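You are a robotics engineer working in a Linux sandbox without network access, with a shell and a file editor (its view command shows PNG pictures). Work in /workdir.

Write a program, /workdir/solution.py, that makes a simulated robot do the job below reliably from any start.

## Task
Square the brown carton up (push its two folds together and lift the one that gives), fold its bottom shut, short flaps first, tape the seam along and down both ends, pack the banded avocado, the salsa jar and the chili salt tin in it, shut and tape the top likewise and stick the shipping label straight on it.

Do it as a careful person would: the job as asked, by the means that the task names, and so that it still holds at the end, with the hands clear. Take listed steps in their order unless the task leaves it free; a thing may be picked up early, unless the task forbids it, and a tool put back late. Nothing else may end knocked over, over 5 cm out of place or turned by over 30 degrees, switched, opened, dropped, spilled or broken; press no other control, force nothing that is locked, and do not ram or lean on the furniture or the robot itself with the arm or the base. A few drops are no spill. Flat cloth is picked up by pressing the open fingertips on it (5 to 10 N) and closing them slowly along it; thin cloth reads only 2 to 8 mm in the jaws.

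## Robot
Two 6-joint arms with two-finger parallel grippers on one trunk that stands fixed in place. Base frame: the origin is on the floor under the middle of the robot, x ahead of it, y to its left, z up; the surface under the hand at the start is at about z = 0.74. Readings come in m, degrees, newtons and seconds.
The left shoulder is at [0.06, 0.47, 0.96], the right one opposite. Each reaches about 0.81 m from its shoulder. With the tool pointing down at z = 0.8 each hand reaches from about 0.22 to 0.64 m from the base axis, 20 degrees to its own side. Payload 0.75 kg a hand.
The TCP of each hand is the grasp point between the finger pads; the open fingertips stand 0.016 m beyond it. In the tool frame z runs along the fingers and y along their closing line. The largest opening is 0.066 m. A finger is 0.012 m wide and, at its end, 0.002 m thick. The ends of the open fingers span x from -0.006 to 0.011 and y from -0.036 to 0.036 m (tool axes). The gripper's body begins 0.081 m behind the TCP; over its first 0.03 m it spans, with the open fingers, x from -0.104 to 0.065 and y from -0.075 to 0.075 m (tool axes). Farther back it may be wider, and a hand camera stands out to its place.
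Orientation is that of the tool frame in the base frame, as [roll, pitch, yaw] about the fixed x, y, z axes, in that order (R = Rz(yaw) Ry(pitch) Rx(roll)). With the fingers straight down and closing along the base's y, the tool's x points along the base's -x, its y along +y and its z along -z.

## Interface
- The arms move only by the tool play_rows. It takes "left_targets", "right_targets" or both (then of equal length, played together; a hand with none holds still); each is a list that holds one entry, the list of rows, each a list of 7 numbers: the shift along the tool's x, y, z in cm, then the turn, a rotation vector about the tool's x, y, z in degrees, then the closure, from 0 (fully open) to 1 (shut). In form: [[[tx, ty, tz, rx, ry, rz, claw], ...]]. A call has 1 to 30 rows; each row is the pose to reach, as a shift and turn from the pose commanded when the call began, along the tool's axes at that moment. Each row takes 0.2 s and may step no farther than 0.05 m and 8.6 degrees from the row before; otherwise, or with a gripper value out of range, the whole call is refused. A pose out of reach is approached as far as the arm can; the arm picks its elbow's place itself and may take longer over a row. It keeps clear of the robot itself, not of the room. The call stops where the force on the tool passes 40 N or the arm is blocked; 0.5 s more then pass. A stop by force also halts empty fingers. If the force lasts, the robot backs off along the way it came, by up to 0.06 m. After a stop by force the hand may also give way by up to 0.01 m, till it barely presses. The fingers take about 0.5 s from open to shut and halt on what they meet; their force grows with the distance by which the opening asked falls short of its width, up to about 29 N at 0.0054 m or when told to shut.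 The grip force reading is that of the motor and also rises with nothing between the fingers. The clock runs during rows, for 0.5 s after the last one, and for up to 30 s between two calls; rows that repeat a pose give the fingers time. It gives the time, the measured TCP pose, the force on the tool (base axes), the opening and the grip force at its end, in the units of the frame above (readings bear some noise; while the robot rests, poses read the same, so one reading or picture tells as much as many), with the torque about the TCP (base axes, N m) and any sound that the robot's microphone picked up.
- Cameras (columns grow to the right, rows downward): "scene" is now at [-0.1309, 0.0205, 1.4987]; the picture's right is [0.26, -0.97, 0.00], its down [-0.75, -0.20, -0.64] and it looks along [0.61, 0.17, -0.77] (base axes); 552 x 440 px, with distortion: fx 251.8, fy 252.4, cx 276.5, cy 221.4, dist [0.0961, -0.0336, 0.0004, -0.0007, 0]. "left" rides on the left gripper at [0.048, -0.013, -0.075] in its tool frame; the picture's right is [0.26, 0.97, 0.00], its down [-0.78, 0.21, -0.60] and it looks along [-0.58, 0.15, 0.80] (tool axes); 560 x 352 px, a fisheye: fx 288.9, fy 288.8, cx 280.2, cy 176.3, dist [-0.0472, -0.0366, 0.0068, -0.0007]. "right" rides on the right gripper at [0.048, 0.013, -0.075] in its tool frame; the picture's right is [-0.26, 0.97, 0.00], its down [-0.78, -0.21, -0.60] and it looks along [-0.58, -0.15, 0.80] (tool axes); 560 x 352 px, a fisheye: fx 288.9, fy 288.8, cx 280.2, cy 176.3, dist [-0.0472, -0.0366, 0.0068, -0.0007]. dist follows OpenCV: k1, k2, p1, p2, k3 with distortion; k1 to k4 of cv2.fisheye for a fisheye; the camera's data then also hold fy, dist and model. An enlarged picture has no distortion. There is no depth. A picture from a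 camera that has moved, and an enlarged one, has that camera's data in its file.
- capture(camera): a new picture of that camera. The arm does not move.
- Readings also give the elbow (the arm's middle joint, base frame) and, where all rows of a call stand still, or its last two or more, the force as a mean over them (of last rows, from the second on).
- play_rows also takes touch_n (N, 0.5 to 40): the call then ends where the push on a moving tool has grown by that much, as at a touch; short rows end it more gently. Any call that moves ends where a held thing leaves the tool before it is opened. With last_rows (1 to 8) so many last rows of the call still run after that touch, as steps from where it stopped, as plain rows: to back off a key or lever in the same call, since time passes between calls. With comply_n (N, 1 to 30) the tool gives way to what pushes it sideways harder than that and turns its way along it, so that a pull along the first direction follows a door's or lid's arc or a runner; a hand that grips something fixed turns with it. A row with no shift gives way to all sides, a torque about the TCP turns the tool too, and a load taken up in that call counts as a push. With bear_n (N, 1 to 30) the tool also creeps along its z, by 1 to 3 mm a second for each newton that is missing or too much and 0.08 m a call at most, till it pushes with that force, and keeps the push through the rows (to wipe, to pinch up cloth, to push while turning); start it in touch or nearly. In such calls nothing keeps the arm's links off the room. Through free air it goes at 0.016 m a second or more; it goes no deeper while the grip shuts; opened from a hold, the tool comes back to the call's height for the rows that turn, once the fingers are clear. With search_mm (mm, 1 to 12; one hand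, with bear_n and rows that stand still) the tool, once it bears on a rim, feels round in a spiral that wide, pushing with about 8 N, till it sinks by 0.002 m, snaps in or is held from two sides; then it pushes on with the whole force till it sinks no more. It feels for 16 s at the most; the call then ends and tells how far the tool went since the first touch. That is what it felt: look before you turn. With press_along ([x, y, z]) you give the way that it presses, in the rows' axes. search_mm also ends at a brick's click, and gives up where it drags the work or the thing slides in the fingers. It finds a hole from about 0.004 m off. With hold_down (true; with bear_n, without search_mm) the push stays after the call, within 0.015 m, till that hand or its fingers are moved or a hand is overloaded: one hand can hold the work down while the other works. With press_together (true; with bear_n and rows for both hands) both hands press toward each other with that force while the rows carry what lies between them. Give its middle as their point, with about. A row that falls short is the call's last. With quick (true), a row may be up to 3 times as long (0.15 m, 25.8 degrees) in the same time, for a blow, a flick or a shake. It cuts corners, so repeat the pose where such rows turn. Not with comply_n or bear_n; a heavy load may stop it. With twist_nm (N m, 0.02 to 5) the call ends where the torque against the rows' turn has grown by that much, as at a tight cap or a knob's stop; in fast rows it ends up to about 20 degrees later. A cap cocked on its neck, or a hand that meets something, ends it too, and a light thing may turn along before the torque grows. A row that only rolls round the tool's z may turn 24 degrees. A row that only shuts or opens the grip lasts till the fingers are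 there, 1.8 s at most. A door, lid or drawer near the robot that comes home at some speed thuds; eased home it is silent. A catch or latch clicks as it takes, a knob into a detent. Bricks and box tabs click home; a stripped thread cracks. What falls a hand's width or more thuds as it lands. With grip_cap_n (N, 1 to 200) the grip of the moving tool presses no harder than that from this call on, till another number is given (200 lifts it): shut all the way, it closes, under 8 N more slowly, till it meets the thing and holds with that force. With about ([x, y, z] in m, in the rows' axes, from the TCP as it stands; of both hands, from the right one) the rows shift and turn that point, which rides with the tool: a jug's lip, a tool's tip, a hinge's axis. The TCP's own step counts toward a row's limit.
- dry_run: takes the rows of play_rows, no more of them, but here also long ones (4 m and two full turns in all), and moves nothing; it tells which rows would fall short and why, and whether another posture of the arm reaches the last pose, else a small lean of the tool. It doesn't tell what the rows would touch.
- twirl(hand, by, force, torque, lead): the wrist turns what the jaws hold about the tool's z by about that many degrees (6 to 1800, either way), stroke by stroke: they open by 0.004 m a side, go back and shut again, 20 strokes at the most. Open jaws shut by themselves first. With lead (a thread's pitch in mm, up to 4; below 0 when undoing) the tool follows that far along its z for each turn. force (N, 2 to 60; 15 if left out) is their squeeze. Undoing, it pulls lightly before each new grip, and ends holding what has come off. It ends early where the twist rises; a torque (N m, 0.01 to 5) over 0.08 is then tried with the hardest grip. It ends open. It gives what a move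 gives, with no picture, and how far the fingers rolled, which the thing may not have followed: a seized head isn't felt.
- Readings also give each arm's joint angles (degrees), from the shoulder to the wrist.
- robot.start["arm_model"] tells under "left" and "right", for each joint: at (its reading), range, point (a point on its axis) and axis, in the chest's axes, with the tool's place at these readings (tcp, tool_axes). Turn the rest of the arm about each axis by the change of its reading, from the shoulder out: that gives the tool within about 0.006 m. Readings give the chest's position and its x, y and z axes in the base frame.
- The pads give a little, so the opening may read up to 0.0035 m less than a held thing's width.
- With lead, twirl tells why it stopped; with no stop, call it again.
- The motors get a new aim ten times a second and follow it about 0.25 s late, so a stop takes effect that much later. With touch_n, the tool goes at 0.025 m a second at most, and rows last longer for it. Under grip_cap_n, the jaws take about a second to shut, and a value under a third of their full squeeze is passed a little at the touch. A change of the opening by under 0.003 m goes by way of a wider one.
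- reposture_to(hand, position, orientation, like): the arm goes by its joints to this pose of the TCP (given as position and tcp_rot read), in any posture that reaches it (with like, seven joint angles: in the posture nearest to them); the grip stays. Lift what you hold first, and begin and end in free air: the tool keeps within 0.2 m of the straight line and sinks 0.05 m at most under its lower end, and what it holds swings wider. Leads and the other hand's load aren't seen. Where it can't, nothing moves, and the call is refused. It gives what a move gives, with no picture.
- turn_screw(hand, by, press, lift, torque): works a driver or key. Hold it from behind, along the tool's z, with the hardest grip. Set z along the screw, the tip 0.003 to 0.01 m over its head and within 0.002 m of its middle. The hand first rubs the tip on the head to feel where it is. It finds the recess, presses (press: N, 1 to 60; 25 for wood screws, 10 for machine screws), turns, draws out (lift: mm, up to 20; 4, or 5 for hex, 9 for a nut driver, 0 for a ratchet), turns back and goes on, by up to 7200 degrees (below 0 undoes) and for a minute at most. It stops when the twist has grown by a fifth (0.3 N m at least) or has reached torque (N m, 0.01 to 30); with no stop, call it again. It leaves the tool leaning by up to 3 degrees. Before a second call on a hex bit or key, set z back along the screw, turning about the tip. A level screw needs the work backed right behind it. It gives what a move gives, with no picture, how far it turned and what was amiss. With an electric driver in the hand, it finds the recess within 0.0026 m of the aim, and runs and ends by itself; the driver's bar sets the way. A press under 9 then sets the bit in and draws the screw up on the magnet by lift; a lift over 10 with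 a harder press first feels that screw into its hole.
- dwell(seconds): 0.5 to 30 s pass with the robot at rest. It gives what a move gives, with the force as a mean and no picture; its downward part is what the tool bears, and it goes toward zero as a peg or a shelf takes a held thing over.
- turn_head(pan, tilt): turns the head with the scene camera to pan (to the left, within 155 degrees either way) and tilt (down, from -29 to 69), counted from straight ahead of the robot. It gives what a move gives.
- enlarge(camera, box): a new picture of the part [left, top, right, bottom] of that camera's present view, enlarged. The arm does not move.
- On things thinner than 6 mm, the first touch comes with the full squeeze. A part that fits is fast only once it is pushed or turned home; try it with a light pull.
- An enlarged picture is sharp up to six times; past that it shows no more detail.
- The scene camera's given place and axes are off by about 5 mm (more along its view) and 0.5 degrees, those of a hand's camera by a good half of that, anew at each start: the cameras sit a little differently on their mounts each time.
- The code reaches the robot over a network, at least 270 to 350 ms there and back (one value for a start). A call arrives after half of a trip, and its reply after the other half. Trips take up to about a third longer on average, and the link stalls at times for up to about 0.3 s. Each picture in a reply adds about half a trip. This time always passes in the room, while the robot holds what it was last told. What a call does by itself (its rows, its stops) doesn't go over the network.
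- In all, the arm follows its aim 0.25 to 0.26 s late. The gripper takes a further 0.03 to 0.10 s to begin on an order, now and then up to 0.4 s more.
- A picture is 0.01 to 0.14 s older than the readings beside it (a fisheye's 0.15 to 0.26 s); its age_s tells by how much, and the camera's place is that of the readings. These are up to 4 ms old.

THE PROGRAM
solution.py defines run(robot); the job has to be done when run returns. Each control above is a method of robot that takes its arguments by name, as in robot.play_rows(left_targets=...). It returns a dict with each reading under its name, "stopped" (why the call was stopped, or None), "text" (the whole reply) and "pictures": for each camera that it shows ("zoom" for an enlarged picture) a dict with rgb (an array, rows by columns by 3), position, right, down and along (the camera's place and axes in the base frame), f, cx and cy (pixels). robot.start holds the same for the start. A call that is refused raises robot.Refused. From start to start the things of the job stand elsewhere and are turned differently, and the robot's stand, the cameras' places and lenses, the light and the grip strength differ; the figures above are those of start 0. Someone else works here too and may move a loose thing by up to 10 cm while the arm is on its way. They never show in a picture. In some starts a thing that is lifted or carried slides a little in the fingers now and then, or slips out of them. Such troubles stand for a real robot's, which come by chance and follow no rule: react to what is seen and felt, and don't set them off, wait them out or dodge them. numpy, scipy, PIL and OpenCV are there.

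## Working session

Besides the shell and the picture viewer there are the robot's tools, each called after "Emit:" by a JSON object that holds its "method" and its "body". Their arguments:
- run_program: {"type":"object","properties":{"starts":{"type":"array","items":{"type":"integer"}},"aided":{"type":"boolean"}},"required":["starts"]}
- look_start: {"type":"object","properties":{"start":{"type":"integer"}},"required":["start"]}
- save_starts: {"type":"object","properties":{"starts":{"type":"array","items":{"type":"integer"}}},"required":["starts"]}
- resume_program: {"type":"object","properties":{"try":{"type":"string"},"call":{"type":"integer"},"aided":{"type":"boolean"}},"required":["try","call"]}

Start 0 reads:
time_s: 0.0
left_position: [0.3387, 0.2452, 1.0622]
left_tcp_rot: [179.4, -0.6, 179.8]
left_contact_force: [-0.5, 0.1, -0.1]
left_torque: [-0.03, -0.01, 0.0]
left_finger_gap: 0.066
left_finger_force: 0.0
left_joint angles: [38.9, 0.3, 0.0, 89.2, -0.1, 91.3, 38.7]
left_elbow: [0.108, 0.4309, 1.26]
right_position: [0.3471, -0.063, 1.0057]
right_tcp_rot: [-179.2, -0.5, -179.7]
right_contact_force: [-0.1, 0.5, 0.7]
right_torque: [0.01, -0.02, 0.01]
right_finger_gap: 0.066
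right_finger_force: 0.1
right_joint angles: [54.8, 30.1, 0.0, 57.0, 0.0, 94.0, 54.5]
right_elbow: [0.1759, -0.3049, 1.1899]
chest position: [-0.0001, -0.0001, 0.9599]
chest axes: [[1.0, 0.0, 0.0], [0.0, 1.0, 0.0], [0.0, 0.0, 1.0]]
head pan, tilt: [15.0, 50.5]
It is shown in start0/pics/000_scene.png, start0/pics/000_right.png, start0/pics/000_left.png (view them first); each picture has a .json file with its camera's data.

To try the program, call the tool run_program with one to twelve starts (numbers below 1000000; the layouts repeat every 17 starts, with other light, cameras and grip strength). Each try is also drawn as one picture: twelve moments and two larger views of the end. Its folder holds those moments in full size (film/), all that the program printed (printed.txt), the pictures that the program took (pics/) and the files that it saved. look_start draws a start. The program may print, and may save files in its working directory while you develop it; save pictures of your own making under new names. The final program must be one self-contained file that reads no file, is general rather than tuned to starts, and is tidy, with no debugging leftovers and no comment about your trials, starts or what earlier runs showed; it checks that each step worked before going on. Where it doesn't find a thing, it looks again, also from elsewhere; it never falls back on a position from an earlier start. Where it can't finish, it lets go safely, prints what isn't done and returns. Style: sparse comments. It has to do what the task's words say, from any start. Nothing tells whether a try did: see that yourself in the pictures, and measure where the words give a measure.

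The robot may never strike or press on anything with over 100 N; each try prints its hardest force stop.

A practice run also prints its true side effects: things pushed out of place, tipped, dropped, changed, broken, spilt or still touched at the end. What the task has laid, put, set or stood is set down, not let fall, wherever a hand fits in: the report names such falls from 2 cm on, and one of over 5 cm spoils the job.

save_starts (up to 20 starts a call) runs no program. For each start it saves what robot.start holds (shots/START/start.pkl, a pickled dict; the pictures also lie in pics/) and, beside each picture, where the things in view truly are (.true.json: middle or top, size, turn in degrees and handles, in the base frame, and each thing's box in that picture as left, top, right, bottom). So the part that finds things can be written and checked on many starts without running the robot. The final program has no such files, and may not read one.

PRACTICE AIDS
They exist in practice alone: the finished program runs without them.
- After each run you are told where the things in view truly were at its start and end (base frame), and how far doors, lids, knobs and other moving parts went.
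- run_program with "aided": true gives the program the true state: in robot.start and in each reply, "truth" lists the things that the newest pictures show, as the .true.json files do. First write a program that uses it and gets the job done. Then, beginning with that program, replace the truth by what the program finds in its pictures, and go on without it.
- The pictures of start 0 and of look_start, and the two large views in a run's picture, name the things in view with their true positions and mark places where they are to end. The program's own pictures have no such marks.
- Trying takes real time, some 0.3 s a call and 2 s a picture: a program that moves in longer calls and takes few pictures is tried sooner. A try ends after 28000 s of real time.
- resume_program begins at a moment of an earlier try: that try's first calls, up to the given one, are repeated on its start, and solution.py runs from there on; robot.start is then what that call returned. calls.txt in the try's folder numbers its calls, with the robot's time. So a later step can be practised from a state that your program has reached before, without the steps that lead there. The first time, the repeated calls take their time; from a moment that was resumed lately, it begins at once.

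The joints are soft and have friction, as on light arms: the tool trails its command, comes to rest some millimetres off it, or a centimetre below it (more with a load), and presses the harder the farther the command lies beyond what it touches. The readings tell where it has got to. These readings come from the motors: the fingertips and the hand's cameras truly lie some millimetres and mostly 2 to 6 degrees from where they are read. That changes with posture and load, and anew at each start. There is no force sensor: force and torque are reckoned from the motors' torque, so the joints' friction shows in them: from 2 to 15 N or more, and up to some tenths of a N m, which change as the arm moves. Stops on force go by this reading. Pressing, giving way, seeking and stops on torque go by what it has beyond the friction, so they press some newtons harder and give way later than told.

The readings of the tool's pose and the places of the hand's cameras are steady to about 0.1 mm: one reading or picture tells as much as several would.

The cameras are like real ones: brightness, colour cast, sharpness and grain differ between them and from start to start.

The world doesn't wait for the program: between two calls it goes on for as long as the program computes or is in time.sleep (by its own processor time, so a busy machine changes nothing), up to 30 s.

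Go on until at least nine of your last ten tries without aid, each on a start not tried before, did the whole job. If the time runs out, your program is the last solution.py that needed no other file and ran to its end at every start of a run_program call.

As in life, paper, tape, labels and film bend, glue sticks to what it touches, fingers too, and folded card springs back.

```bash
cd /workdir; ls -laR . | head -50; nproc; free -g; python3 -c "import sys,numpy,scipy,cv2;print(sys.version,numpy.__version__,scipy.__version__,cv2.__version__)"
```

```text
.:
total 16
drwxr-xr-x  4 agent agent 4096 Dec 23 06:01 .
drwxr-xr-x 22 root  root  4096 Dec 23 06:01 ..
drwxr-xr-x  2 agent agent 4096 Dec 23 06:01 pics
drwxr-xr-x  3 agent agent 4096 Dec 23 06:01 start0

./pics:
total 8
drwxr-xr-x 2 agent agent 4096 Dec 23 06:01 .
drwxr-xr-x 4 agent agent 4096 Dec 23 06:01 ..

./start0:
total 12
drwxr-xr-x 3 agent agent 4096 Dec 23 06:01 .
drwxr-xr-x 4 agent agent 4096 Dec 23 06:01 ..
drwxr-xr-x 2 agent agent 4096 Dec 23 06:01 pics

./start0/pics:
total 984
drwxr-xr-x 2 agent agent   4096 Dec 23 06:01 .
drwxr-xr-x 3 agent agent   4096 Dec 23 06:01 ..
-rw-r--r-- 1 agent agent    274 Jan  1  1970 000_left.json
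-rw-r--r-- 1 agent agent 321177 Jan  1  1970 000_left.png
-rw-r--r-- 1 agent agent    278 Jan  1  1970 000_right.json
-rw-r--r-- 1 agent agent 270638 Jan  1  1970 000_right.png
-rw-r--r-- 1 agent agent    276 Jan  1  1970 000_scene.json
-rw-r--r-- 1 agent agent 385316 Jan  1  1970 000_scene.png
2
               total        used        free      shared  buff/cache   available
Mem:               3           0           3           0           0           3
Swap:              0           0           0
3.13.15 (main, Aug  5 2026, 12:25:43) [GCC 15.3.0] 2.3.5 1.16.1 4.12.0
```

View /workdir/start0/pics/000_scene.png

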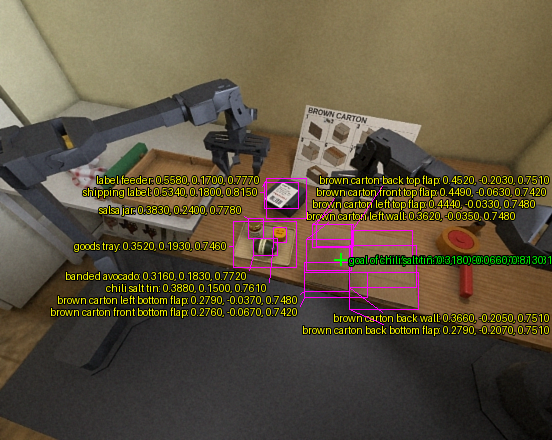

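View /workdir/start0/pics/000_right.png

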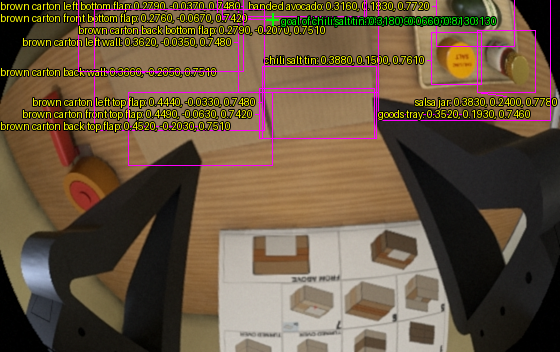

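View /workdir/start0/pics/000_left.png

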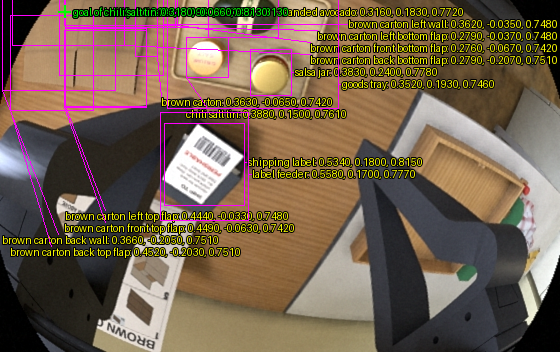

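Emit:
{"method": "save_starts", "body": {"starts": [0,1,2,3,4,5,6,7,8,9,10,11,12,13,14,15,16]}}

```text
shots/0: start.pkl, pics/000_scene.true.json, pics/000_right.true.json, pics/000_left.true.json
shots/1: start.pkl, pics/000_scene.true.json, pics/000_right.true.json, pics/000_left.true.json
shots/2: start.pkl, pics/000_scene.true.json, pics/000_right.true.json, pics/000_left.true.json
shots/3: start.pkl, pics/000_scene.true.json, pics/000_right.true.json, pics/000_left.true.json
shots/4: start.pkl, pics/000_scene.true.json, pics/000_right.true.json, pics/000_left.true.json
shots/5: start.pkl, pics/000_scene.true.json, pics/000_right.true.json, pics/000_left.true.json
shots/6: start.pkl, pics/000_scene.true.json, pics/000_right.true.json, pics/000_left.true.json
shots/7: start.pkl, pics/000_scene.true.json, pics/000_right.true.json, pics/000_left.true.json
shots/8: start.pkl, pics/000_scene.true.json, pics/000_right.true.json, pics/000_left.true.json
shots/9: start.pkl, pics/000_scene.true.json, pics/000_right.true.json, pics/000_left.true.json
shots/10: start.pkl, pics/000_scene.true.json, pics/000_right.true.json, pics/000_left.true.json
shots/11: start.pkl, pics/000_scene.true.json, pics/000_right.true.json, pics/000_left.true.json
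shots/12: start.pkl, pics/000_scene.true.json, pics/000_right.true.json, pics/000_left.true.json
shots/13: start.pkl, pics/000_scene.true.json, pics/000_right.true.json, pics/000_left.true.json
shots/14: start.pkl, pics/000_scene.true.json, pics/000_right.true.json, pics/000_left.true.json
shots/15: start.pkl, pics/000_scene.true.json, pics/000_right.true.json, pics/000_left.true.json
shots/16: start.pkl, pics/000_scene.true.json, pics/000_right.true.json, pics/000_left.true.json
```

```bash
cd /workdir; cat start0/pics/*.json; ls -R shots | head -40
```

```text
{"position": [0.2914, 0.2311, 1.1368], "right": [-0.2524, 0.9675, 0.0138], "down": [0.783, 0.1959, 0.5904], "along": [0.5686, 0.1598, -0.807], "f": 288.9, "cx": 280.2, "cy": 176.3, "fy": 288.8, "dist": [-0.0472, -0.0366, 0.0068, -0.0007], "model": "fisheye", "age_s": 0.233}{"position": [0.2989, -0.0493, 1.0823], "right": [0.2514, 0.9677, -0.0163], "down": [0.7826, -0.1934, 0.5918], "along": [0.5695, -0.1615, -0.806], "f": 288.9, "cx": 280.2, "cy": 176.3, "fy": 288.8, "dist": [-0.0472, -0.0366, 0.0068, -0.0007], "model": "fisheye", "age_s": 0.193}{"position": [-0.1309, 0.0205, 1.4987], "right": [0.2596, -0.9657, 0.0], "down": [-0.7455, -0.2004, -0.6357], "along": [0.6139, 0.165, -0.772], "f": 251.8, "cx": 276.5, "cy": 221.4, "fy": 252.4, "dist": [0.0961, -0.0336, 0.0004, -0.0007, 0], "model": "radial", "age_s": 0.041}shots:
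0
1
10
11
12
13
14
15
16
2
3
4
5
6
7
8
9

shots/0:
pics
start.pkl

shots/0/pics:
000_left.json
000_left.png
000_left.true.json
000_right.json
000_right.png
000_right.true.json
000_scene.json
000_scene.png
000_scene.true.json

shots/1:
pics
start.pkl

shots/1/pics:
000_left.json
```

```bash
cd /workdir; cat shots/0/pics/000_scene.true.json; echo; python3 -c "
import pickle
d=pickle.load(open('shots/0/start.pkl','rb'))
for k,v in d.items():
    if k=='pictures':
        for c,p in v.items(): print(c,{a:(b if a!='rgb' else b.shape) for a,b in p.items()})
    else: print(k,':',v)
"
```

```text
{"time_s": 0.0, "things": [{"name": "brown carton", "centre": [0.363, -0.065, 0.742], "size": [0.2, 0.101, 0.004], "yaw": -89.0, "tilt": 0, "foot_top_z": [0.74, 0.743]}, {"name": "banded avocado", "centre": [0.316, 0.183, 0.772], "size": [0.083, 0.054, 0.054], "yaw": -86.0, "tilt": 0, "foot_top_z": [0.745, 0.799], "box": [253, 238, 277, 255]}, {"name": "brown carton inside", "top": [0.318, -0.066, 0.813], "size": [0.188, 0.128], "yaw": -89.0}, {"name": "salsa jar", "centre": [0.383, 0.24, 0.778], "size": [0.052, 0.052, 0.066], "yaw": -86.0, "tilt": 0, "foot_top_z": [0.745, 0.811], "box": [248, 218, 263, 238]}, {"name": "chili salt tin", "centre": [0.388, 0.15, 0.761], "size": [0.048, 0.048, 0.032], "yaw": -86.0, "tilt": 0, "foot_top_z": [0.745, 0.777], "box": [273, 227, 286, 242]}, {"name": "shipping label", "centre": [0.534, 0.18, 0.815], "size": [0.076, 0.114, 0.0], "yaw": -113.0, "tilt": 0, "foot_top_z": [0.814, 0.816], "box": [264, 182, 298, 208]}, {"name": "brown carton left wall", "centre": [0.362, -0.035, 0.748], "moves": "turns", "axis": [-1.0, -0.02, 0.0], "pivot": [0.363, -0.105, 0.749], "now": 2.0, "shut_open": [90.0, 0.0], "box": [306, 239, 351, 270]}, {"name": "brown carton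 left bottom flap", "centre": [0.279, -0.037, 0.748], "handles": [[0.253, -0.06, 0.749]], "moves": "turns", "axis": [0.02, -1.0, 0.03], "pivot": [0.315, -0.036, 0.748], "now": 0.0, "shut_open": [90.0, 0.0], "box": [304, 262, 349, 291]}, {"name": "brown carton front bottom flap", "centre": [0.276, -0.067, 0.742], "handles": [[0.248, -0.036, 0.742]], "moves": "turns", "axis": [-0.02, 1.0, 0.0], "pivot": [0.312, -0.067, 0.742], "now": 0.0, "shut_open": [90.0, 0.0], "box": [304, 272, 367, 297]}, {"name": "brown carton left top flap", "centre": [0.444, -0.033, 0.748], "handles": [[0.472, -0.033, 0.748]], "moves": "turns", "axis": [-0.02, 1.0, -0.03], "pivot": [0.409, -0.034, 0.748], "now": 0.0, "shut_open": [90.0, 0.0], "box": [312, 224, 351, 247]}, {"name": "brown carton front top flap", "centre": [0.449, -0.063, 0.742], "handles": [[0.476, -0.063, 0.742]], "moves": "turns", "axis": [0.02, -1.0, 0.0], "pivot": [0.413, -0.064, 0.742], "now": 0.0, "shut_open": [90.0, 0.0], "box": [316, 224, 353, 246]}, {"name": "brown carton back wall", "centre": [0.366, -0.205, 0.751], "moves": "turns", "axis": [-1.0, -0.02, 0.0], "pivot": [0.368, -0.305, 0.749], "now": 178.0, "shut_open": [90.0, 0.0], "box": [349, 245, 416, 287]}, {"name": "brown carton back bottom flap", "centre": [0.279, -0.207, 0.751], "handles": [[0.253, -0.24, 0.751]], "moves": "turns", "axis": [0.02, -1.0, 0.0], "pivot": [0.315, -0.206, 0.751], "now": 0.0, "shut_open": [90.0, 0.0], "box": [349, 272, 418, 309]}, {"name": "brown carton back top flap", "centre": [0.452, -0.203, 0.751], "handles": [[0.479, -0.203, 0.751]], "moves": "turns", "axis": [-0.02, 1.0, 0.0], "pivot": [0.416, -0.204, 0.751], "now": 0.0, "shut_open": [90.0, 0.0], "box": [352, 230, 412, 258]}, {"name": "goods tray", "centre": [0.352, 0.193, 0.746], "size":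 [0.2, 0.16, 0.013], "yaw": -86.0, "tilt": 0, "foot_top_z": [0.74, 0.753], "box": [233, 221, 296, 267]}, {"name": "label feeder", "centre": [0.558, 0.17, 0.777], "size": [0.12, 0.118, 0.075], "yaw": -113.0, "tilt": 0, "foot_top_z": [0.74, 0.815], "box": [266, 178, 306, 218]}]}
stopped : None
text : time_s: 0.0
left_position: [0.3387, 0.2452, 1.0622]
left_tcp_rot: [179.4, -0.6, 179.8]
left_contact_force: [-0.5, 0.1, -0.1]
left_torque: [-0.03, -0.01, 0.0]
left_finger_gap: 0.066
left_finger_force: 0.0
left_joint angles: [38.9, 0.3, 0.0, 89.2, -0.1, 91.3, 38.7]
left_elbow: [0.108, 0.4309, 1.26]
right_position: [0.3471, -0.063, 1.0057]
right_tcp_rot: [-179.2, -0.5, -179.7]
right_contact_force: [-0.1, 0.5, 0.7]
right_torque: [0.01, -0.02, 0.01]
right_finger_gap: 0.066
right_finger_force: 0.1
right_joint angles: [54.8, 30.1, 0.0, 57.0, 0.0, 94.0, 54.5]
right_elbow: [0.1759, -0.3049, 1.1899]
chest position: [-0.0001, -0.0001, 0.9599]
chest axes: [[1.0, 0.0, 0.0], [0.0, 1.0, 0.0], [0.0, 0.0, 1.0]]
head pan, tilt: [15.0, 50.5]
time_s : 0.0
left_position : [0.3387, 0.2452, 1.0622]
left_tcp_rot : [179.4, -0.6, 179.8]
left_contact_force : [-0.5, 0.1, -0.1]
left_torque : [-0.03, -0.01, 0.0]
left_finger_gap : 0.066
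left_finger_force : 0.0
left_joint angles : [38.9, 0.3, 0.0, 89.2, -0.1, 91.3, 38.7]
left_elbow : [0.108, 0.4309, 1.26]
right_position : [0.3471, -0.063, 1.0057]
right_tcp_rot : [-179.2, -0.5, -179.7]
right_contact_force : [-0.1, 0.5, 0.7]
right_torque : [0.01, -0.02, 0.01]
right_finger_gap : 0.066
right_finger_force : 0.1
right_joint angles : [54.8, 30.1, 0.0, 57.0, 0.0, 94.0, 54.5]
right_elbow : [0.1759, -0.3049, 1.1899]
chest position : [-0.0001, -0.0001, 0.9599]
chest axes : [[1.0, 0.0, 0.0], [0.0, 1.0, 0.0], [0.0, 0.0, 1.0]]
head pan, tilt : [15.0, 50.5]
scene {'position': array([-0.1309,  0.0205,  1.4987]), 'right': array([ 0.2596, -0.9657,  0.    ]), 'down': array([-0.7455, -0.2004, -0.6357]), 'along': array([ 0.6139,  0.165 , -0.772 ]), 'f': 251.8, 'cx': 276.5, 'cy': 221.4, 'fy': 252.4, 'dist': array([ 0.0961, -0.0336,  0.0004, -0.0007,  0.    ]), 'model': 'radial', 'age_s': 0.041, 'rgb': (440, 552, 3)}
right {'position': array([ 0.2989, -0.0493,  1.0823]), 'right': array([ 0.2514,  0.9677, -0.0163]), 'down': array([ 0.7826, -0.1934,  0.5918]), 'along': array([ 0.5695, -0.1615, -0.806 ]), 'f': 288.9, 'cx': 280.2, 'cy': 176.3, 'fy': 288.8, 'dist': array([-0.0472, -0.0366,  0.0068, -0.0007]), 'model': 'fisheye', 'age_s': 0.193, 'rgb': (352, 560, 3)}
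left {'position': array([0.2914, 0.2311, 1.1368]), 'right': array([-0.2524,  0.9675,  0.0138]), 'down': array([0.783 , 0.1959, 0.5904]), 'along': array([ 0.5686,  0.1598, -0.807 ]), 'f': 288.9, 'cx': 280.2, 'cy': 176.3, 'fy': 288.8, 'dist': array([-0.0472, -0.0366,  0.0068, -0.0007]), 'model': 'fisheye', 'age_s': 0.233, 'rgb': (352, 560, 3)}
arm_model : {'left': {'at': [38.94, 0.34, 0.0, 89.2, -0.07, 91.34, 38.73], 'range': [[-175.0, 175.0], [-104.0, 70.0], [0.0, 0.0], [2.0, 178.0], [-175.0, 175.0], [-105.0, 126.0], [-175.0, 175.0]], 'point': [[0.06, 0.47, -0.048], [0.06, 0.47, 0.0], [0.06, 0.47, 0.0], [0.1077, 0.4315, 0.2996], [0.2632, 0.3058, 0.3012], [0.341, 0.2429, 0.3021], [0.3399, 0.244, 0.1973]], 'axis': [[0.0, 0.0, -1.0], [0.6285, 0.7778, 0.0], [0.0, 0.0, 0.0], [0.6285, 0.7778, 0.0], [-0.7778, 0.6285, -0.008], [0.6285, 0.7778, 0.0013], [0.0112, -0.0107, 0.9999]], 'slides': [False, False, False, False, False, False, False], 'tcp': [0.3389, 0.2451, 0.1023], 'tool_axes': [[-0.9999, 0.0028, 0.0104], [0.0029, 0.9999, 0.0107], [-0.0104, 0.0107, -0.9999]]}, 'right': {'at': [54.81, 30.06, 0.0, 56.96, -0.01, 94.0, 54.46], 'range': [[-175.0, 175.0], [-104.0, 70.0], [0.0, 0.0], [2.0, 178.0], [-175.0, 175.0], [-105.0, 126.0], [-175.0, 175.0]], 'point': [[0.06, -0.47, -0.0481], [0.06, -0.47, 0.0], [0.06, -0.47, 0.0], [0.1763, -0.3051, 0.2298], [0.2914, -0.1418, 0.2402], [0.3489, -0.0602, 0.2454], [0.3479, -0.0617, 0.1407]], 'axis': [[0.0, 0.0, 1.0], [-0.8173, 0.5763, 0.0], [0.0, 0.0, 0.0], [-0.8173, 0.5763, 0.0], [0.5755, 0.8162, 0.052], [-0.8173, 0.5763, -0.0001], [-0.0101, -0.0145, -0.9998]], 'slides': [False, False, False, False, False, False, False], 'tcp': [0.347, -0.0631, 0.0457], 'tool_axes': [[-0.9999, -0.0052, 0.0094], [-0.0054, 0.9999, -0.0145], [-0.0093, -0.0145, -0.9999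]]}}
```

View /workdir/shots/0/pics/000_scene.png

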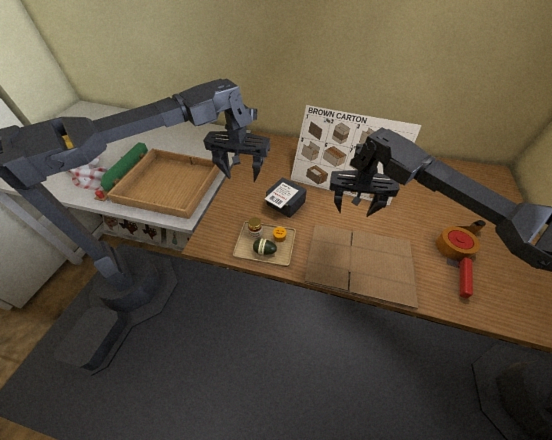

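```bash
cd /workdir; mkdir -p tmp; cat > tmp/mont.py <<'E'
import cv2,numpy as np,sys
def mont(ims,cols,out,scale=1):
    h=max(i.shape[0] for i in ims);w=max(i.shape[1] for i in ims)
    rows=(len(ims)+cols-1)//cols
    M=np.zeros((rows*h,cols*w,3),np.uint8)
    for k,i in enumerate(ims):
        M[k//cols*h:k//cols*h+i.shape[0],k%cols*w:k%cols*w+i.shape[1]]=i
    if scale!=1: M=cv2.resize(M,None,fx=scale,fy=scale,interpolation=cv2.INTER_CUBIC if scale>1 else cv2.INTER_AREA)
    cv2.imwrite(out,M)
if __name__=='__main__':
    out=sys.argv[1];cols=int(sys.argv[2]);sc=float(sys.argv[3])
    ims=[]
    for f in sys.argv[4:]:
        i=cv2.imread(f); cv2.putText(i,f[-22:],(4,14),0,0.45,(0,255,255),1); ims.append(i)
    mont(ims,cols,out,sc)
E
python3 tmp/mont.py tmp/a.png 3 1 shots/{1,2,3,4,5,6,7,8,9}/pics/000_scene.png; python3 tmp/mont.py tmp/b.png 3 1 shots/{10,11,12,13,14,15,16}/pics/000_scene.png
python3 - <<'E'
import json,glob
for s in range(17):
    T={}
    for f in glob.glob(f'shots/{s}/pics/*.true.json'):
        for t in json.load(open(f))['things']: T[t['name']]=t
    print('---',s)
    for n,t in T.items():
        if 'flap' in n or 'wall' in n: continue
        print('  ',n,t.get('centre',t.get('top')),t.get('size'),t.get('yaw'))
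E
```

```text
--- 0
   brown carton [0.363, -0.065, 0.742] [0.2, 0.101, 0.004] -89.0
   banded avocado [0.316, 0.183, 0.772] [0.083, 0.054, 0.054] -86.0
   brown carton inside [0.318, -0.066, 0.813] [0.188, 0.128] -89.0
   salsa jar [0.383, 0.24, 0.778] [0.052, 0.052, 0.066] -86.0
   chili salt tin [0.388, 0.15, 0.761] [0.048, 0.048, 0.032] -86.0
   shipping label [0.534, 0.18, 0.815] [0.076, 0.114, 0.0] -113.0
   goods tray [0.352, 0.193, 0.746] [0.2, 0.16, 0.013] -86.0
   label feeder [0.558, 0.17, 0.777] [0.12, 0.118, 0.075] -113.0
--- 1
   brown carton [0.374, -0.206, 0.742] [0.2, 0.101, 0.004] -81.0
   banded avocado [0.37, 0.031, 0.772] [0.083, 0.054, 0.054] -87.0
   brown carton inside [0.33, -0.213, 0.813] [0.188, 0.128] -81.0
   salsa jar [0.437, 0.086, 0.778] [0.052, 0.052, 0.066] -87.0
   chili salt tin [0.441, -0.004, 0.761] [0.048, 0.048, 0.032] -87.0
   shipping label [0.581, 0.02, 0.815] [0.076, 0.114, 0.0] -106.0
   goods tray [0.405, 0.04, 0.746] [0.2, 0.16, 0.013] -87.0
   label feeder [0.606, 0.013, 0.777] [0.12, 0.118, 0.075] -106.0
--- 2
   brown carton [0.379, -0.045, 0.742] [0.2, 0.101, 0.004] -72.0
   banded avocado [0.366, 0.208, 0.772] [0.083, 0.054, 0.054] -95.0
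   brown carton inside [0.337, -0.059, 0.813] [0.188, 0.128] -72.0
   salsa jar [0.441, 0.253, 0.778] [0.052, 0.052, 0.066] -95.0
   chili salt tin [0.433, 0.164, 0.761] [0.048, 0.048, 0.032] -95.0
   shipping label [0.558, 0.145, 0.815] [0.076, 0.114, 0.0] -108.0
   goods tray [0.403, 0.212, 0.746] [0.2, 0.16, 0.013] -95.0
   label feeder [0.583, 0.137, 0.777] [0.12, 0.118, 0.075] -108.0
--- 3
   brown carton [0.421, -0.008, 0.742] [0.2, 0.101, 0.004] -86.0
   banded avocado [0.43, 0.184, 0.772] [0.083, 0.054, 0.054] -7.0
   brown carton inside [0.376, -0.012, 0.813] [0.188, 0.128] -86.0
   salsa jar [0.386, 0.259, 0.778] [0.052, 0.052, 0.066] -7.0
   chili salt tin [0.475, 0.249, 0.761] [0.048, 0.048, 0.032] -7.0
   shipping label [0.614, 0.235, 0.815] [0.076, 0.114, 0.0] -94.0
   goods tray [0.427, 0.22, 0.746] [0.2, 0.16, 0.013] -7.0
   label feeder [0.64, 0.233, 0.777] [0.12, 0.118, 0.075] -94.0
--- 4
   brown carton [0.421, -0.201, 0.742] [0.2, 0.101, 0.004] -65.0
   banded avocado [0.355, 0.155, 0.772] [0.083, 0.054, 0.054] -94.0
   brown carton inside [0.38, -0.22, 0.813] [0.188, 0.128] -65.0
   salsa jar [0.429, 0.202, 0.778] [0.052, 0.052, 0.066] -94.0
   chili salt tin [0.423, 0.112, 0.761] [0.048, 0.048, 0.032] -94.0
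   shipping label [0.551, 0.036, 0.815] [0.076, 0.114, 0.0] -82.0
   goods tray [0.392, 0.16, 0.746] [0.2, 0.16, 0.013] -94.0
   label feeder [0.576, 0.039, 0.777] [0.12, 0.118, 0.075] -82.0
--- 5
   banded avocado [0.369, 0.06, 0.772] [0.083, 0.054, 0.054] -103.0
   brown carton inside [0.45, -0.194, 0.813] [0.188, 0.128] -104.0
   salsa jar [0.449, 0.095, 0.778] [0.052, 0.052, 0.066] -103.0
   chili salt tin [0.429, 0.008, 0.761] [0.048, 0.048, 0.032] -103.0
   shipping label [0.584, 0.075, 0.815] [0.076, 0.114, 0.0] -103.0
   goods tray [0.406, 0.059, 0.746] [0.2, 0.16, 0.013] -103.0
   red tape gun [0.497, -0.593, 0.769] [0.307, 0.125, 0.058] 16.0
   label feeder [0.609, 0.069, 0.777] [0.12, 0.118, 0.075] -103.0
--- 6
   brown carton [0.39, -0.112, 0.742] [0.2, 0.101, 0.004] -107.0
   banded avocado [0.333, 0.13, 0.772] [0.083, 0.054, 0.054] -97.0
   brown carton inside [0.347, -0.099, 0.813] [0.188, 0.128] -107.0
   salsa jar [0.408, 0.174, 0.778] [0.052, 0.052, 0.066] -97.0
   chili salt tin [0.398, 0.085, 0.761] [0.048, 0.048, 0.032] -97.0
   shipping label [0.537, 0.163, 0.815] [0.076, 0.114, 0.0] -115.0
   goods tray [0.369, 0.133, 0.746] [0.2, 0.16, 0.013] -97.0
   label feeder [0.56, 0.152, 0.777] [0.12, 0.118, 0.075] -115.0
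--- 7
   banded avocado [0.385, 0.098, 0.772] [0.083, 0.054, 0.054] 105.0
   brown carton inside [0.443, -0.178, 0.813] [0.188, 0.128] -89.0
   salsa jar [0.331, 0.03, 0.778] [0.052, 0.052, 0.066] 105.0
   chili salt tin [0.308, 0.117, 0.761] [0.048, 0.048, 0.032] 105.0
   shipping label [0.552, 0.011, 0.815] [0.076, 0.114, 0.0] -75.0
   goods tray [0.352, 0.082, 0.746] [0.2, 0.16, 0.013] 105.0
   label feeder [0.577, 0.018, 0.777] [0.12, 0.118, 0.075] -75.0
--- 8
   brown carton [0.441, -0.145, 0.742] [0.2, 0.101, 0.004] -91.0
   banded avocado [0.367, 0.048, 0.772] [0.083, 0.054, 0.054] -15.0
   brown carton inside [0.397, -0.145, 0.813] [0.188, 0.128] -91.0
   salsa jar [0.335, 0.129, 0.778] [0.052, 0.052, 0.066] -15.0
   chili salt tin [0.422, 0.105, 0.761] [0.048, 0.048, 0.032] -15.0
   shipping label [0.56, 0.082, 0.815] [0.076, 0.114, 0.0] -93.0
   goods tray [0.37, 0.084, 0.746] [0.2, 0.16, 0.013] -15.0
   label feeder [0.586, 0.08, 0.777] [0.12, 0.118, 0.075] -93.0
--- 9
   brown carton [0.381, -0.194, 0.742] [0.2, 0.101, 0.004] -82.0
   banded avocado [0.297, 0.101, 0.772] [0.083, 0.054, 0.054] -113.0
   brown carton inside [0.337, -0.2, 0.813] [0.188, 0.128] -82.0
   salsa jar [0.382, 0.121, 0.778] [0.052, 0.052, 0.066] -113.0
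   chili salt tin [0.347, 0.038, 0.761] [0.048, 0.048, 0.032] -113.0
   shipping label [0.504, 0.033, 0.815] [0.076, 0.114, 0.0] -90.0
   goods tray [0.333, 0.093, 0.746] [0.2, 0.16, 0.013] -113.0
   label feeder [0.53, 0.033, 0.777] [0.12, 0.118, 0.075] -90.0
--- 10
   brown carton [0.379, -0.23, 0.742] [0.2, 0.101, 0.004] -97.0
   banded avocado [0.312, 0.104, 0.772] [0.083, 0.054, 0.054] -101.0
   brown carton inside [0.334, -0.224, 0.813] [0.188, 0.128] -97.0
   salsa jar [0.391, 0.142, 0.778] [0.052, 0.052, 0.066] -101.0
   chili salt tin [0.374, 0.053, 0.761] [0.048, 0.048, 0.032] -101.0
   shipping label [0.53, 0.0, 0.815] [0.076, 0.114, 0.0] -71.0
   goods tray [0.349, 0.104, 0.746] [0.2, 0.16, 0.013] -101.0
   label feeder [0.555, 0.009, 0.777] [0.12, 0.118, 0.075] -71.0
--- 11
   brown carton [0.363, -0.066, 0.742] [0.2, 0.101, 0.004] -108.0
   banded avocado [0.284, 0.246, 0.772] [0.083, 0.054, 0.054] -88.0
   brown carton inside [0.321, -0.052, 0.813] [0.188, 0.128] -108.0
   salsa jar [0.351, 0.301, 0.778] [0.052, 0.052, 0.066] -88.0
   chili salt tin [0.355, 0.211, 0.761] [0.048, 0.048, 0.032] -88.0
   shipping label [0.526, 0.154, 0.815] [0.076, 0.114, 0.0] -79.0
   goods tray [0.319, 0.255, 0.746] [0.2, 0.16, 0.013] -88.0
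   label feeder [0.551, 0.159, 0.777] [0.12, 0.118, 0.075] -79.0
--- 12
   brown carton [0.407, -0.115, 0.742] [0.2, 0.101, 0.004] -90.0
   banded avocado [0.349, 0.041, 0.772] [0.083, 0.054, 0.054] 0.0
   brown carton inside [0.362, -0.115, 0.813] [0.188, 0.128] -90.0
   salsa jar [0.297, 0.111, 0.778] [0.052, 0.052, 0.066] 0.0
   chili salt tin [0.387, 0.111, 0.761] [0.048, 0.048, 0.032] 0.0
   shipping label [0.543, 0.103, 0.815] [0.076, 0.114, 0.0] -118.0
   goods tray [0.342, 0.077, 0.746] [0.2, 0.16, 0.013] 0.0
   label feeder [0.566, 0.091, 0.777] [0.12, 0.118, 0.075] -118.0
--- 13
   brown carton [0.504, -0.156, 0.742] [0.2, 0.101, 0.004] -67.0
   banded avocado [0.39, 0.096, 0.772] [0.083, 0.054, 0.054] -83.0
   brown carton inside [0.463, -0.173, 0.813] [0.188, 0.128] -67.0
   salsa jar [0.453, 0.157, 0.778] [0.052, 0.052, 0.066] -83.0
   chili salt tin [0.464, 0.068, 0.761] [0.048, 0.048, 0.032] -83.0
   shipping label [0.588, 0.119, 0.815] [0.076, 0.114, 0.0] -114.0
   goods tray [0.425, 0.108, 0.746] [0.2, 0.16, 0.013] -83.0
   label feeder [0.611, 0.109, 0.777] [0.12, 0.118, 0.075] -114.0
--- 14
   banded avocado [0.347, 0.306, 0.772] [0.083, 0.054, 0.054] -95.0
   brown carton inside [0.434, -0.096, 0.813] [0.188, 0.128] 51.0
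   salsa jar [0.421, 0.352, 0.778] [0.052, 0.052, 0.066] -95.0
   chili salt tin [0.413, 0.262, 0.761] [0.048, 0.048, 0.032] -95.0
   shipping label [0.561, 0.207, 0.815] [0.076, 0.114, 0.0] -98.0
   goods tray [0.383, 0.31, 0.746] [0.2, 0.16, 0.013] -95.0
   label feeder [0.587, 0.203, 0.777] [0.12, 0.118, 0.075] -98.0
   red tape gun [0.443, -0.361, 0.769] [0.307, 0.125, 0.058] 18.0
--- 15
   brown carton [0.384, -0.201, 0.742] [0.2, 0.101, 0.004] -79.0
   banded avocado [0.302, 0.099, 0.772] [0.083, 0.054, 0.054] -99.0
   brown carton inside [0.34, -0.21, 0.813] [0.188, 0.128] -79.0
   salsa jar [0.379, 0.14, 0.778] [0.052, 0.052, 0.066] -99.0
   chili salt tin [0.366, 0.051, 0.761] [0.048, 0.048, 0.032] -99.0
   shipping label [0.497, 0.01, 0.815] [0.076, 0.114, 0.0] -85.0
   goods tray [0.339, 0.101, 0.746] [0.2, 0.16, 0.013] -99.0
   label feeder [0.523, 0.012, 0.777] [0.12, 0.118, 0.075] -85.0
--- 16
   brown carton [0.373, -0.205, 0.742] [0.2, 0.101, 0.004] -100.0
   banded avocado [0.467, 0.186, 0.772] [0.083, 0.054, 0.054] 179.0
   brown carton inside [0.329, -0.197, 0.813] [0.188, 0.128] -100.0
   salsa jar [0.517, 0.115, 0.778] [0.052, 0.052, 0.066] 179.0
   chili salt tin [0.427, 0.117, 0.761] [0.048, 0.048, 0.032] 179.0
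   shipping label [0.536, -0.019, 0.815] [0.076, 0.114, 0.0] -117.0
   goods tray [0.473, 0.15, 0.746] [0.2, 0.16, 0.013] 179.0
   label feeder [0.559, -0.03, 0.777] [0.12, 0.118, 0.075] -117.0
```

View /workdir/tmp/a.png

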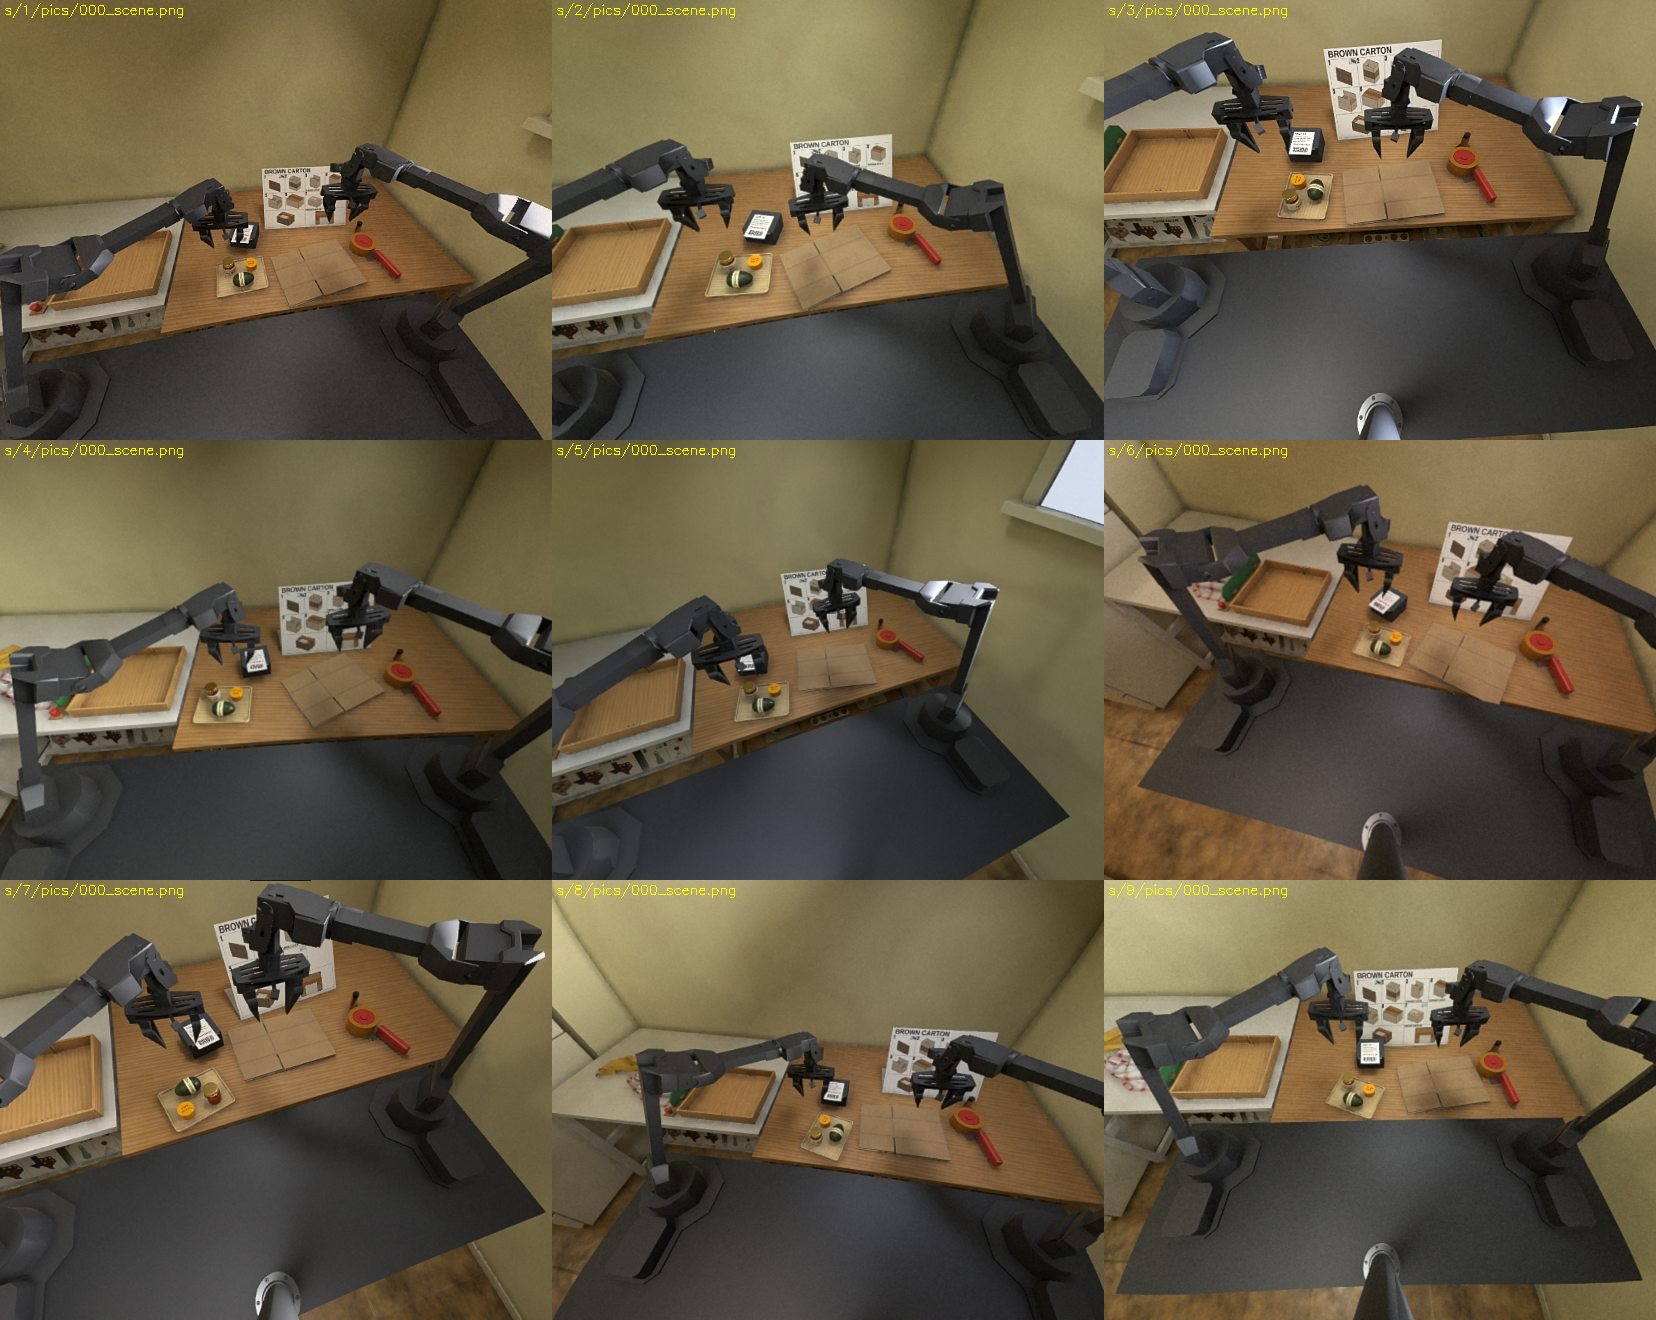

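View /workdir/tmp/b.png

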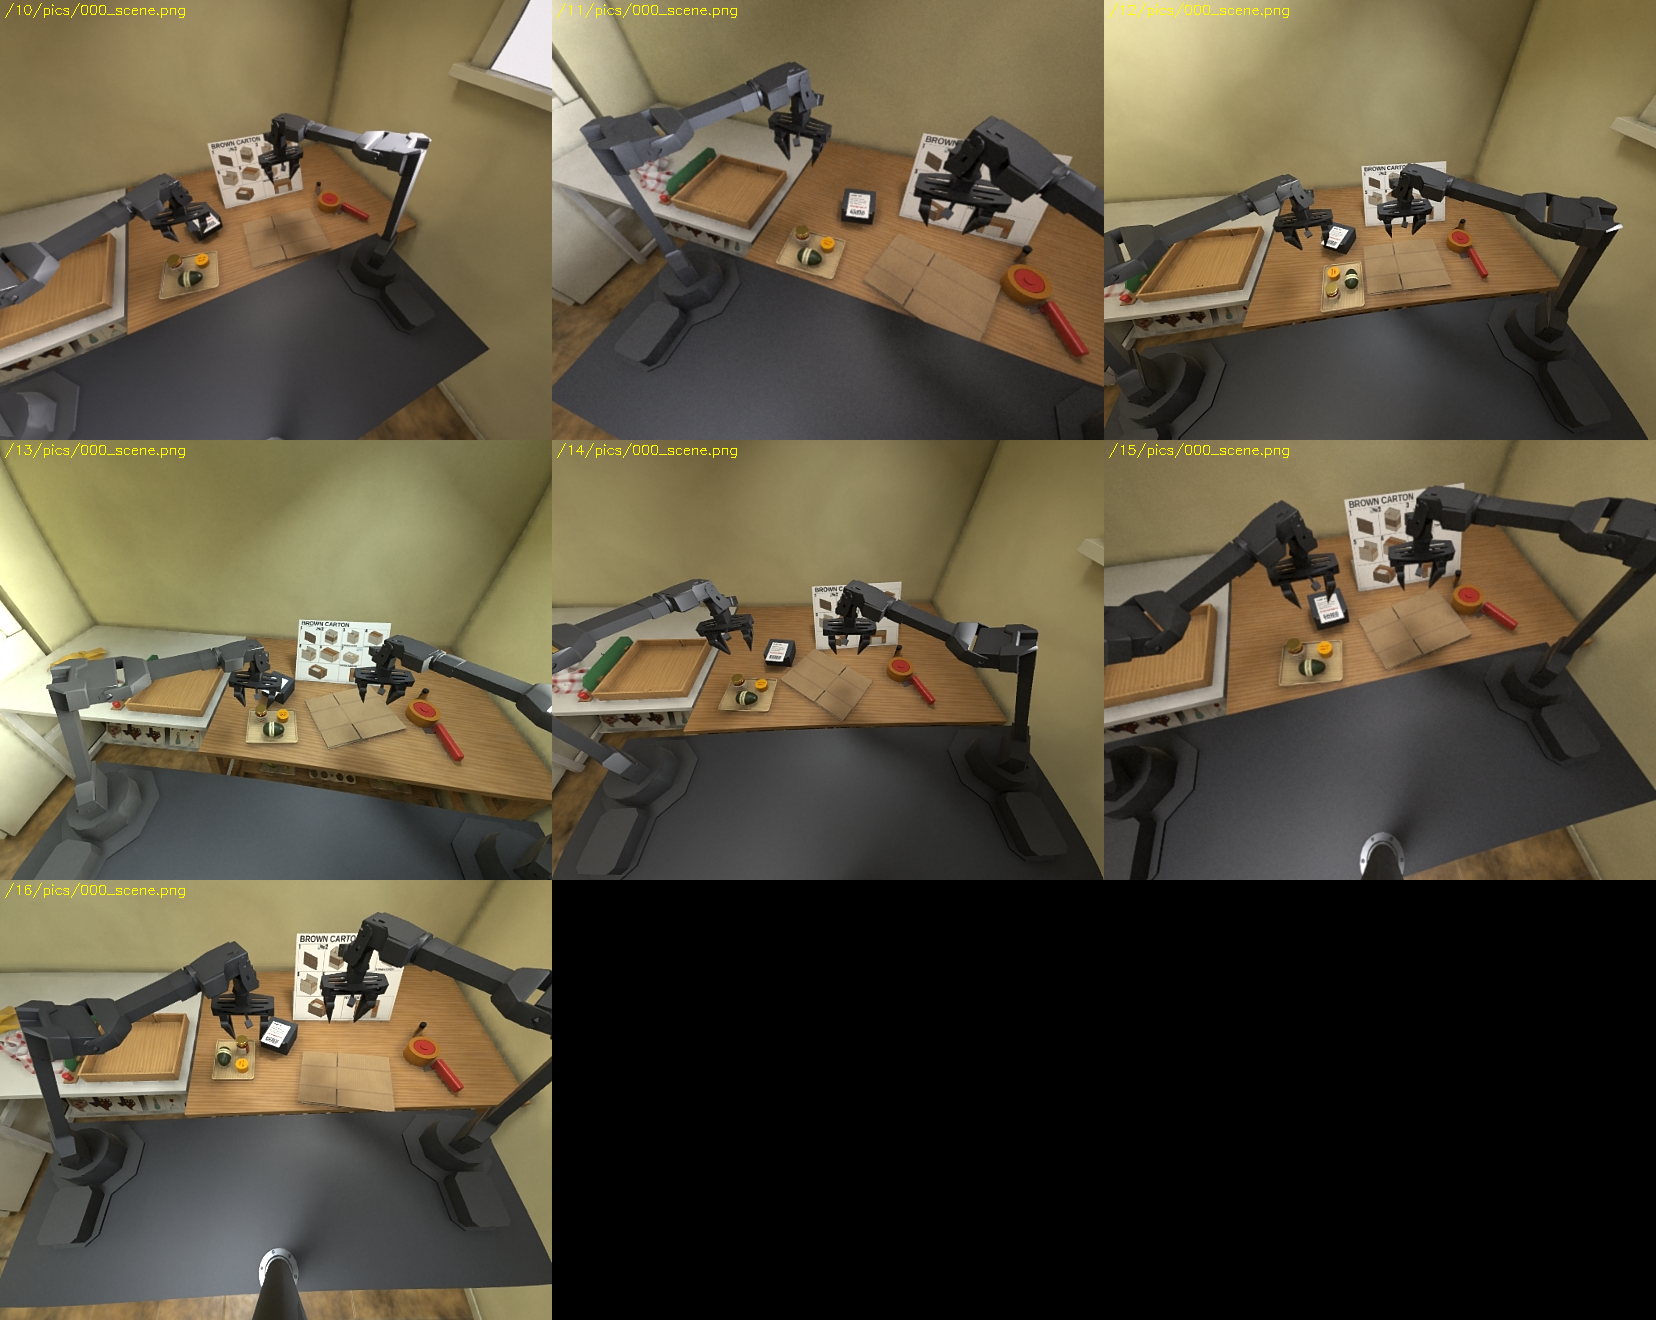

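```bash
cd /workdir; cat > solution.py <<'E'
import numpy as np
from scipy.spatial.transform import Rotation as Rot
def run(robot):
    s=robot.start
    print([k for k in s], s.get('truth'))
    rows=[[0,0,0,0,0,0,0]]
    n=8
    r=robot.play_rows(left_targets=[[[8*(i+1)/n,15*(i+1)/n,-5*(i+1)/n,0,0,0,0] for i in range(n)]],right_targets=[[[10*(i+1)/n,-10*(i+1)/n,-18*(i+1)/n,0,0,0,0] for i in range(n)]])
    print(r['text']); print(list(r), list(r['pictures']))
    r=robot.turn_head(pan=-10,tilt=45)
    print(r['text']); print(list(r), list(r['pictures']))
    r=robot.capture(camera='scene')
    print(r['text'])
    p=r['pictures']['scene']
    def proj(X):
        d=np.array(X)-p['position']
        return p['cx']+p['f']*d@p['right']/(d@p['along']),p['cy']+p['f']*d@p['down']/(d@p['along'])
    for X,w in (([0.7,-0.1,0.86],65),([0.45,-0.42,0.77],50),([0.363,-0.13,0.74],70),([0.55,0.17,0.8],30),([0.35,0.19,0.77],40)):
        u,v=proj(X)
        r=robot.enlarge(camera='scene',box=[int(u-w),int(v-w*.8),int(u+w),int(v+w*.8)])
        print(r['text']); print({k:(v if k!='rgb' else v.shape) for k,v in r['pictures']['zoom'].items()})
    r=robot.dry_run(right_targets=[[[0,0,50,0,0,0,0]]])
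    print(r['text'],list(r))
    print([a for a in dir(robot) if a[0]!='_'])
E
```

```text
(no output)
```

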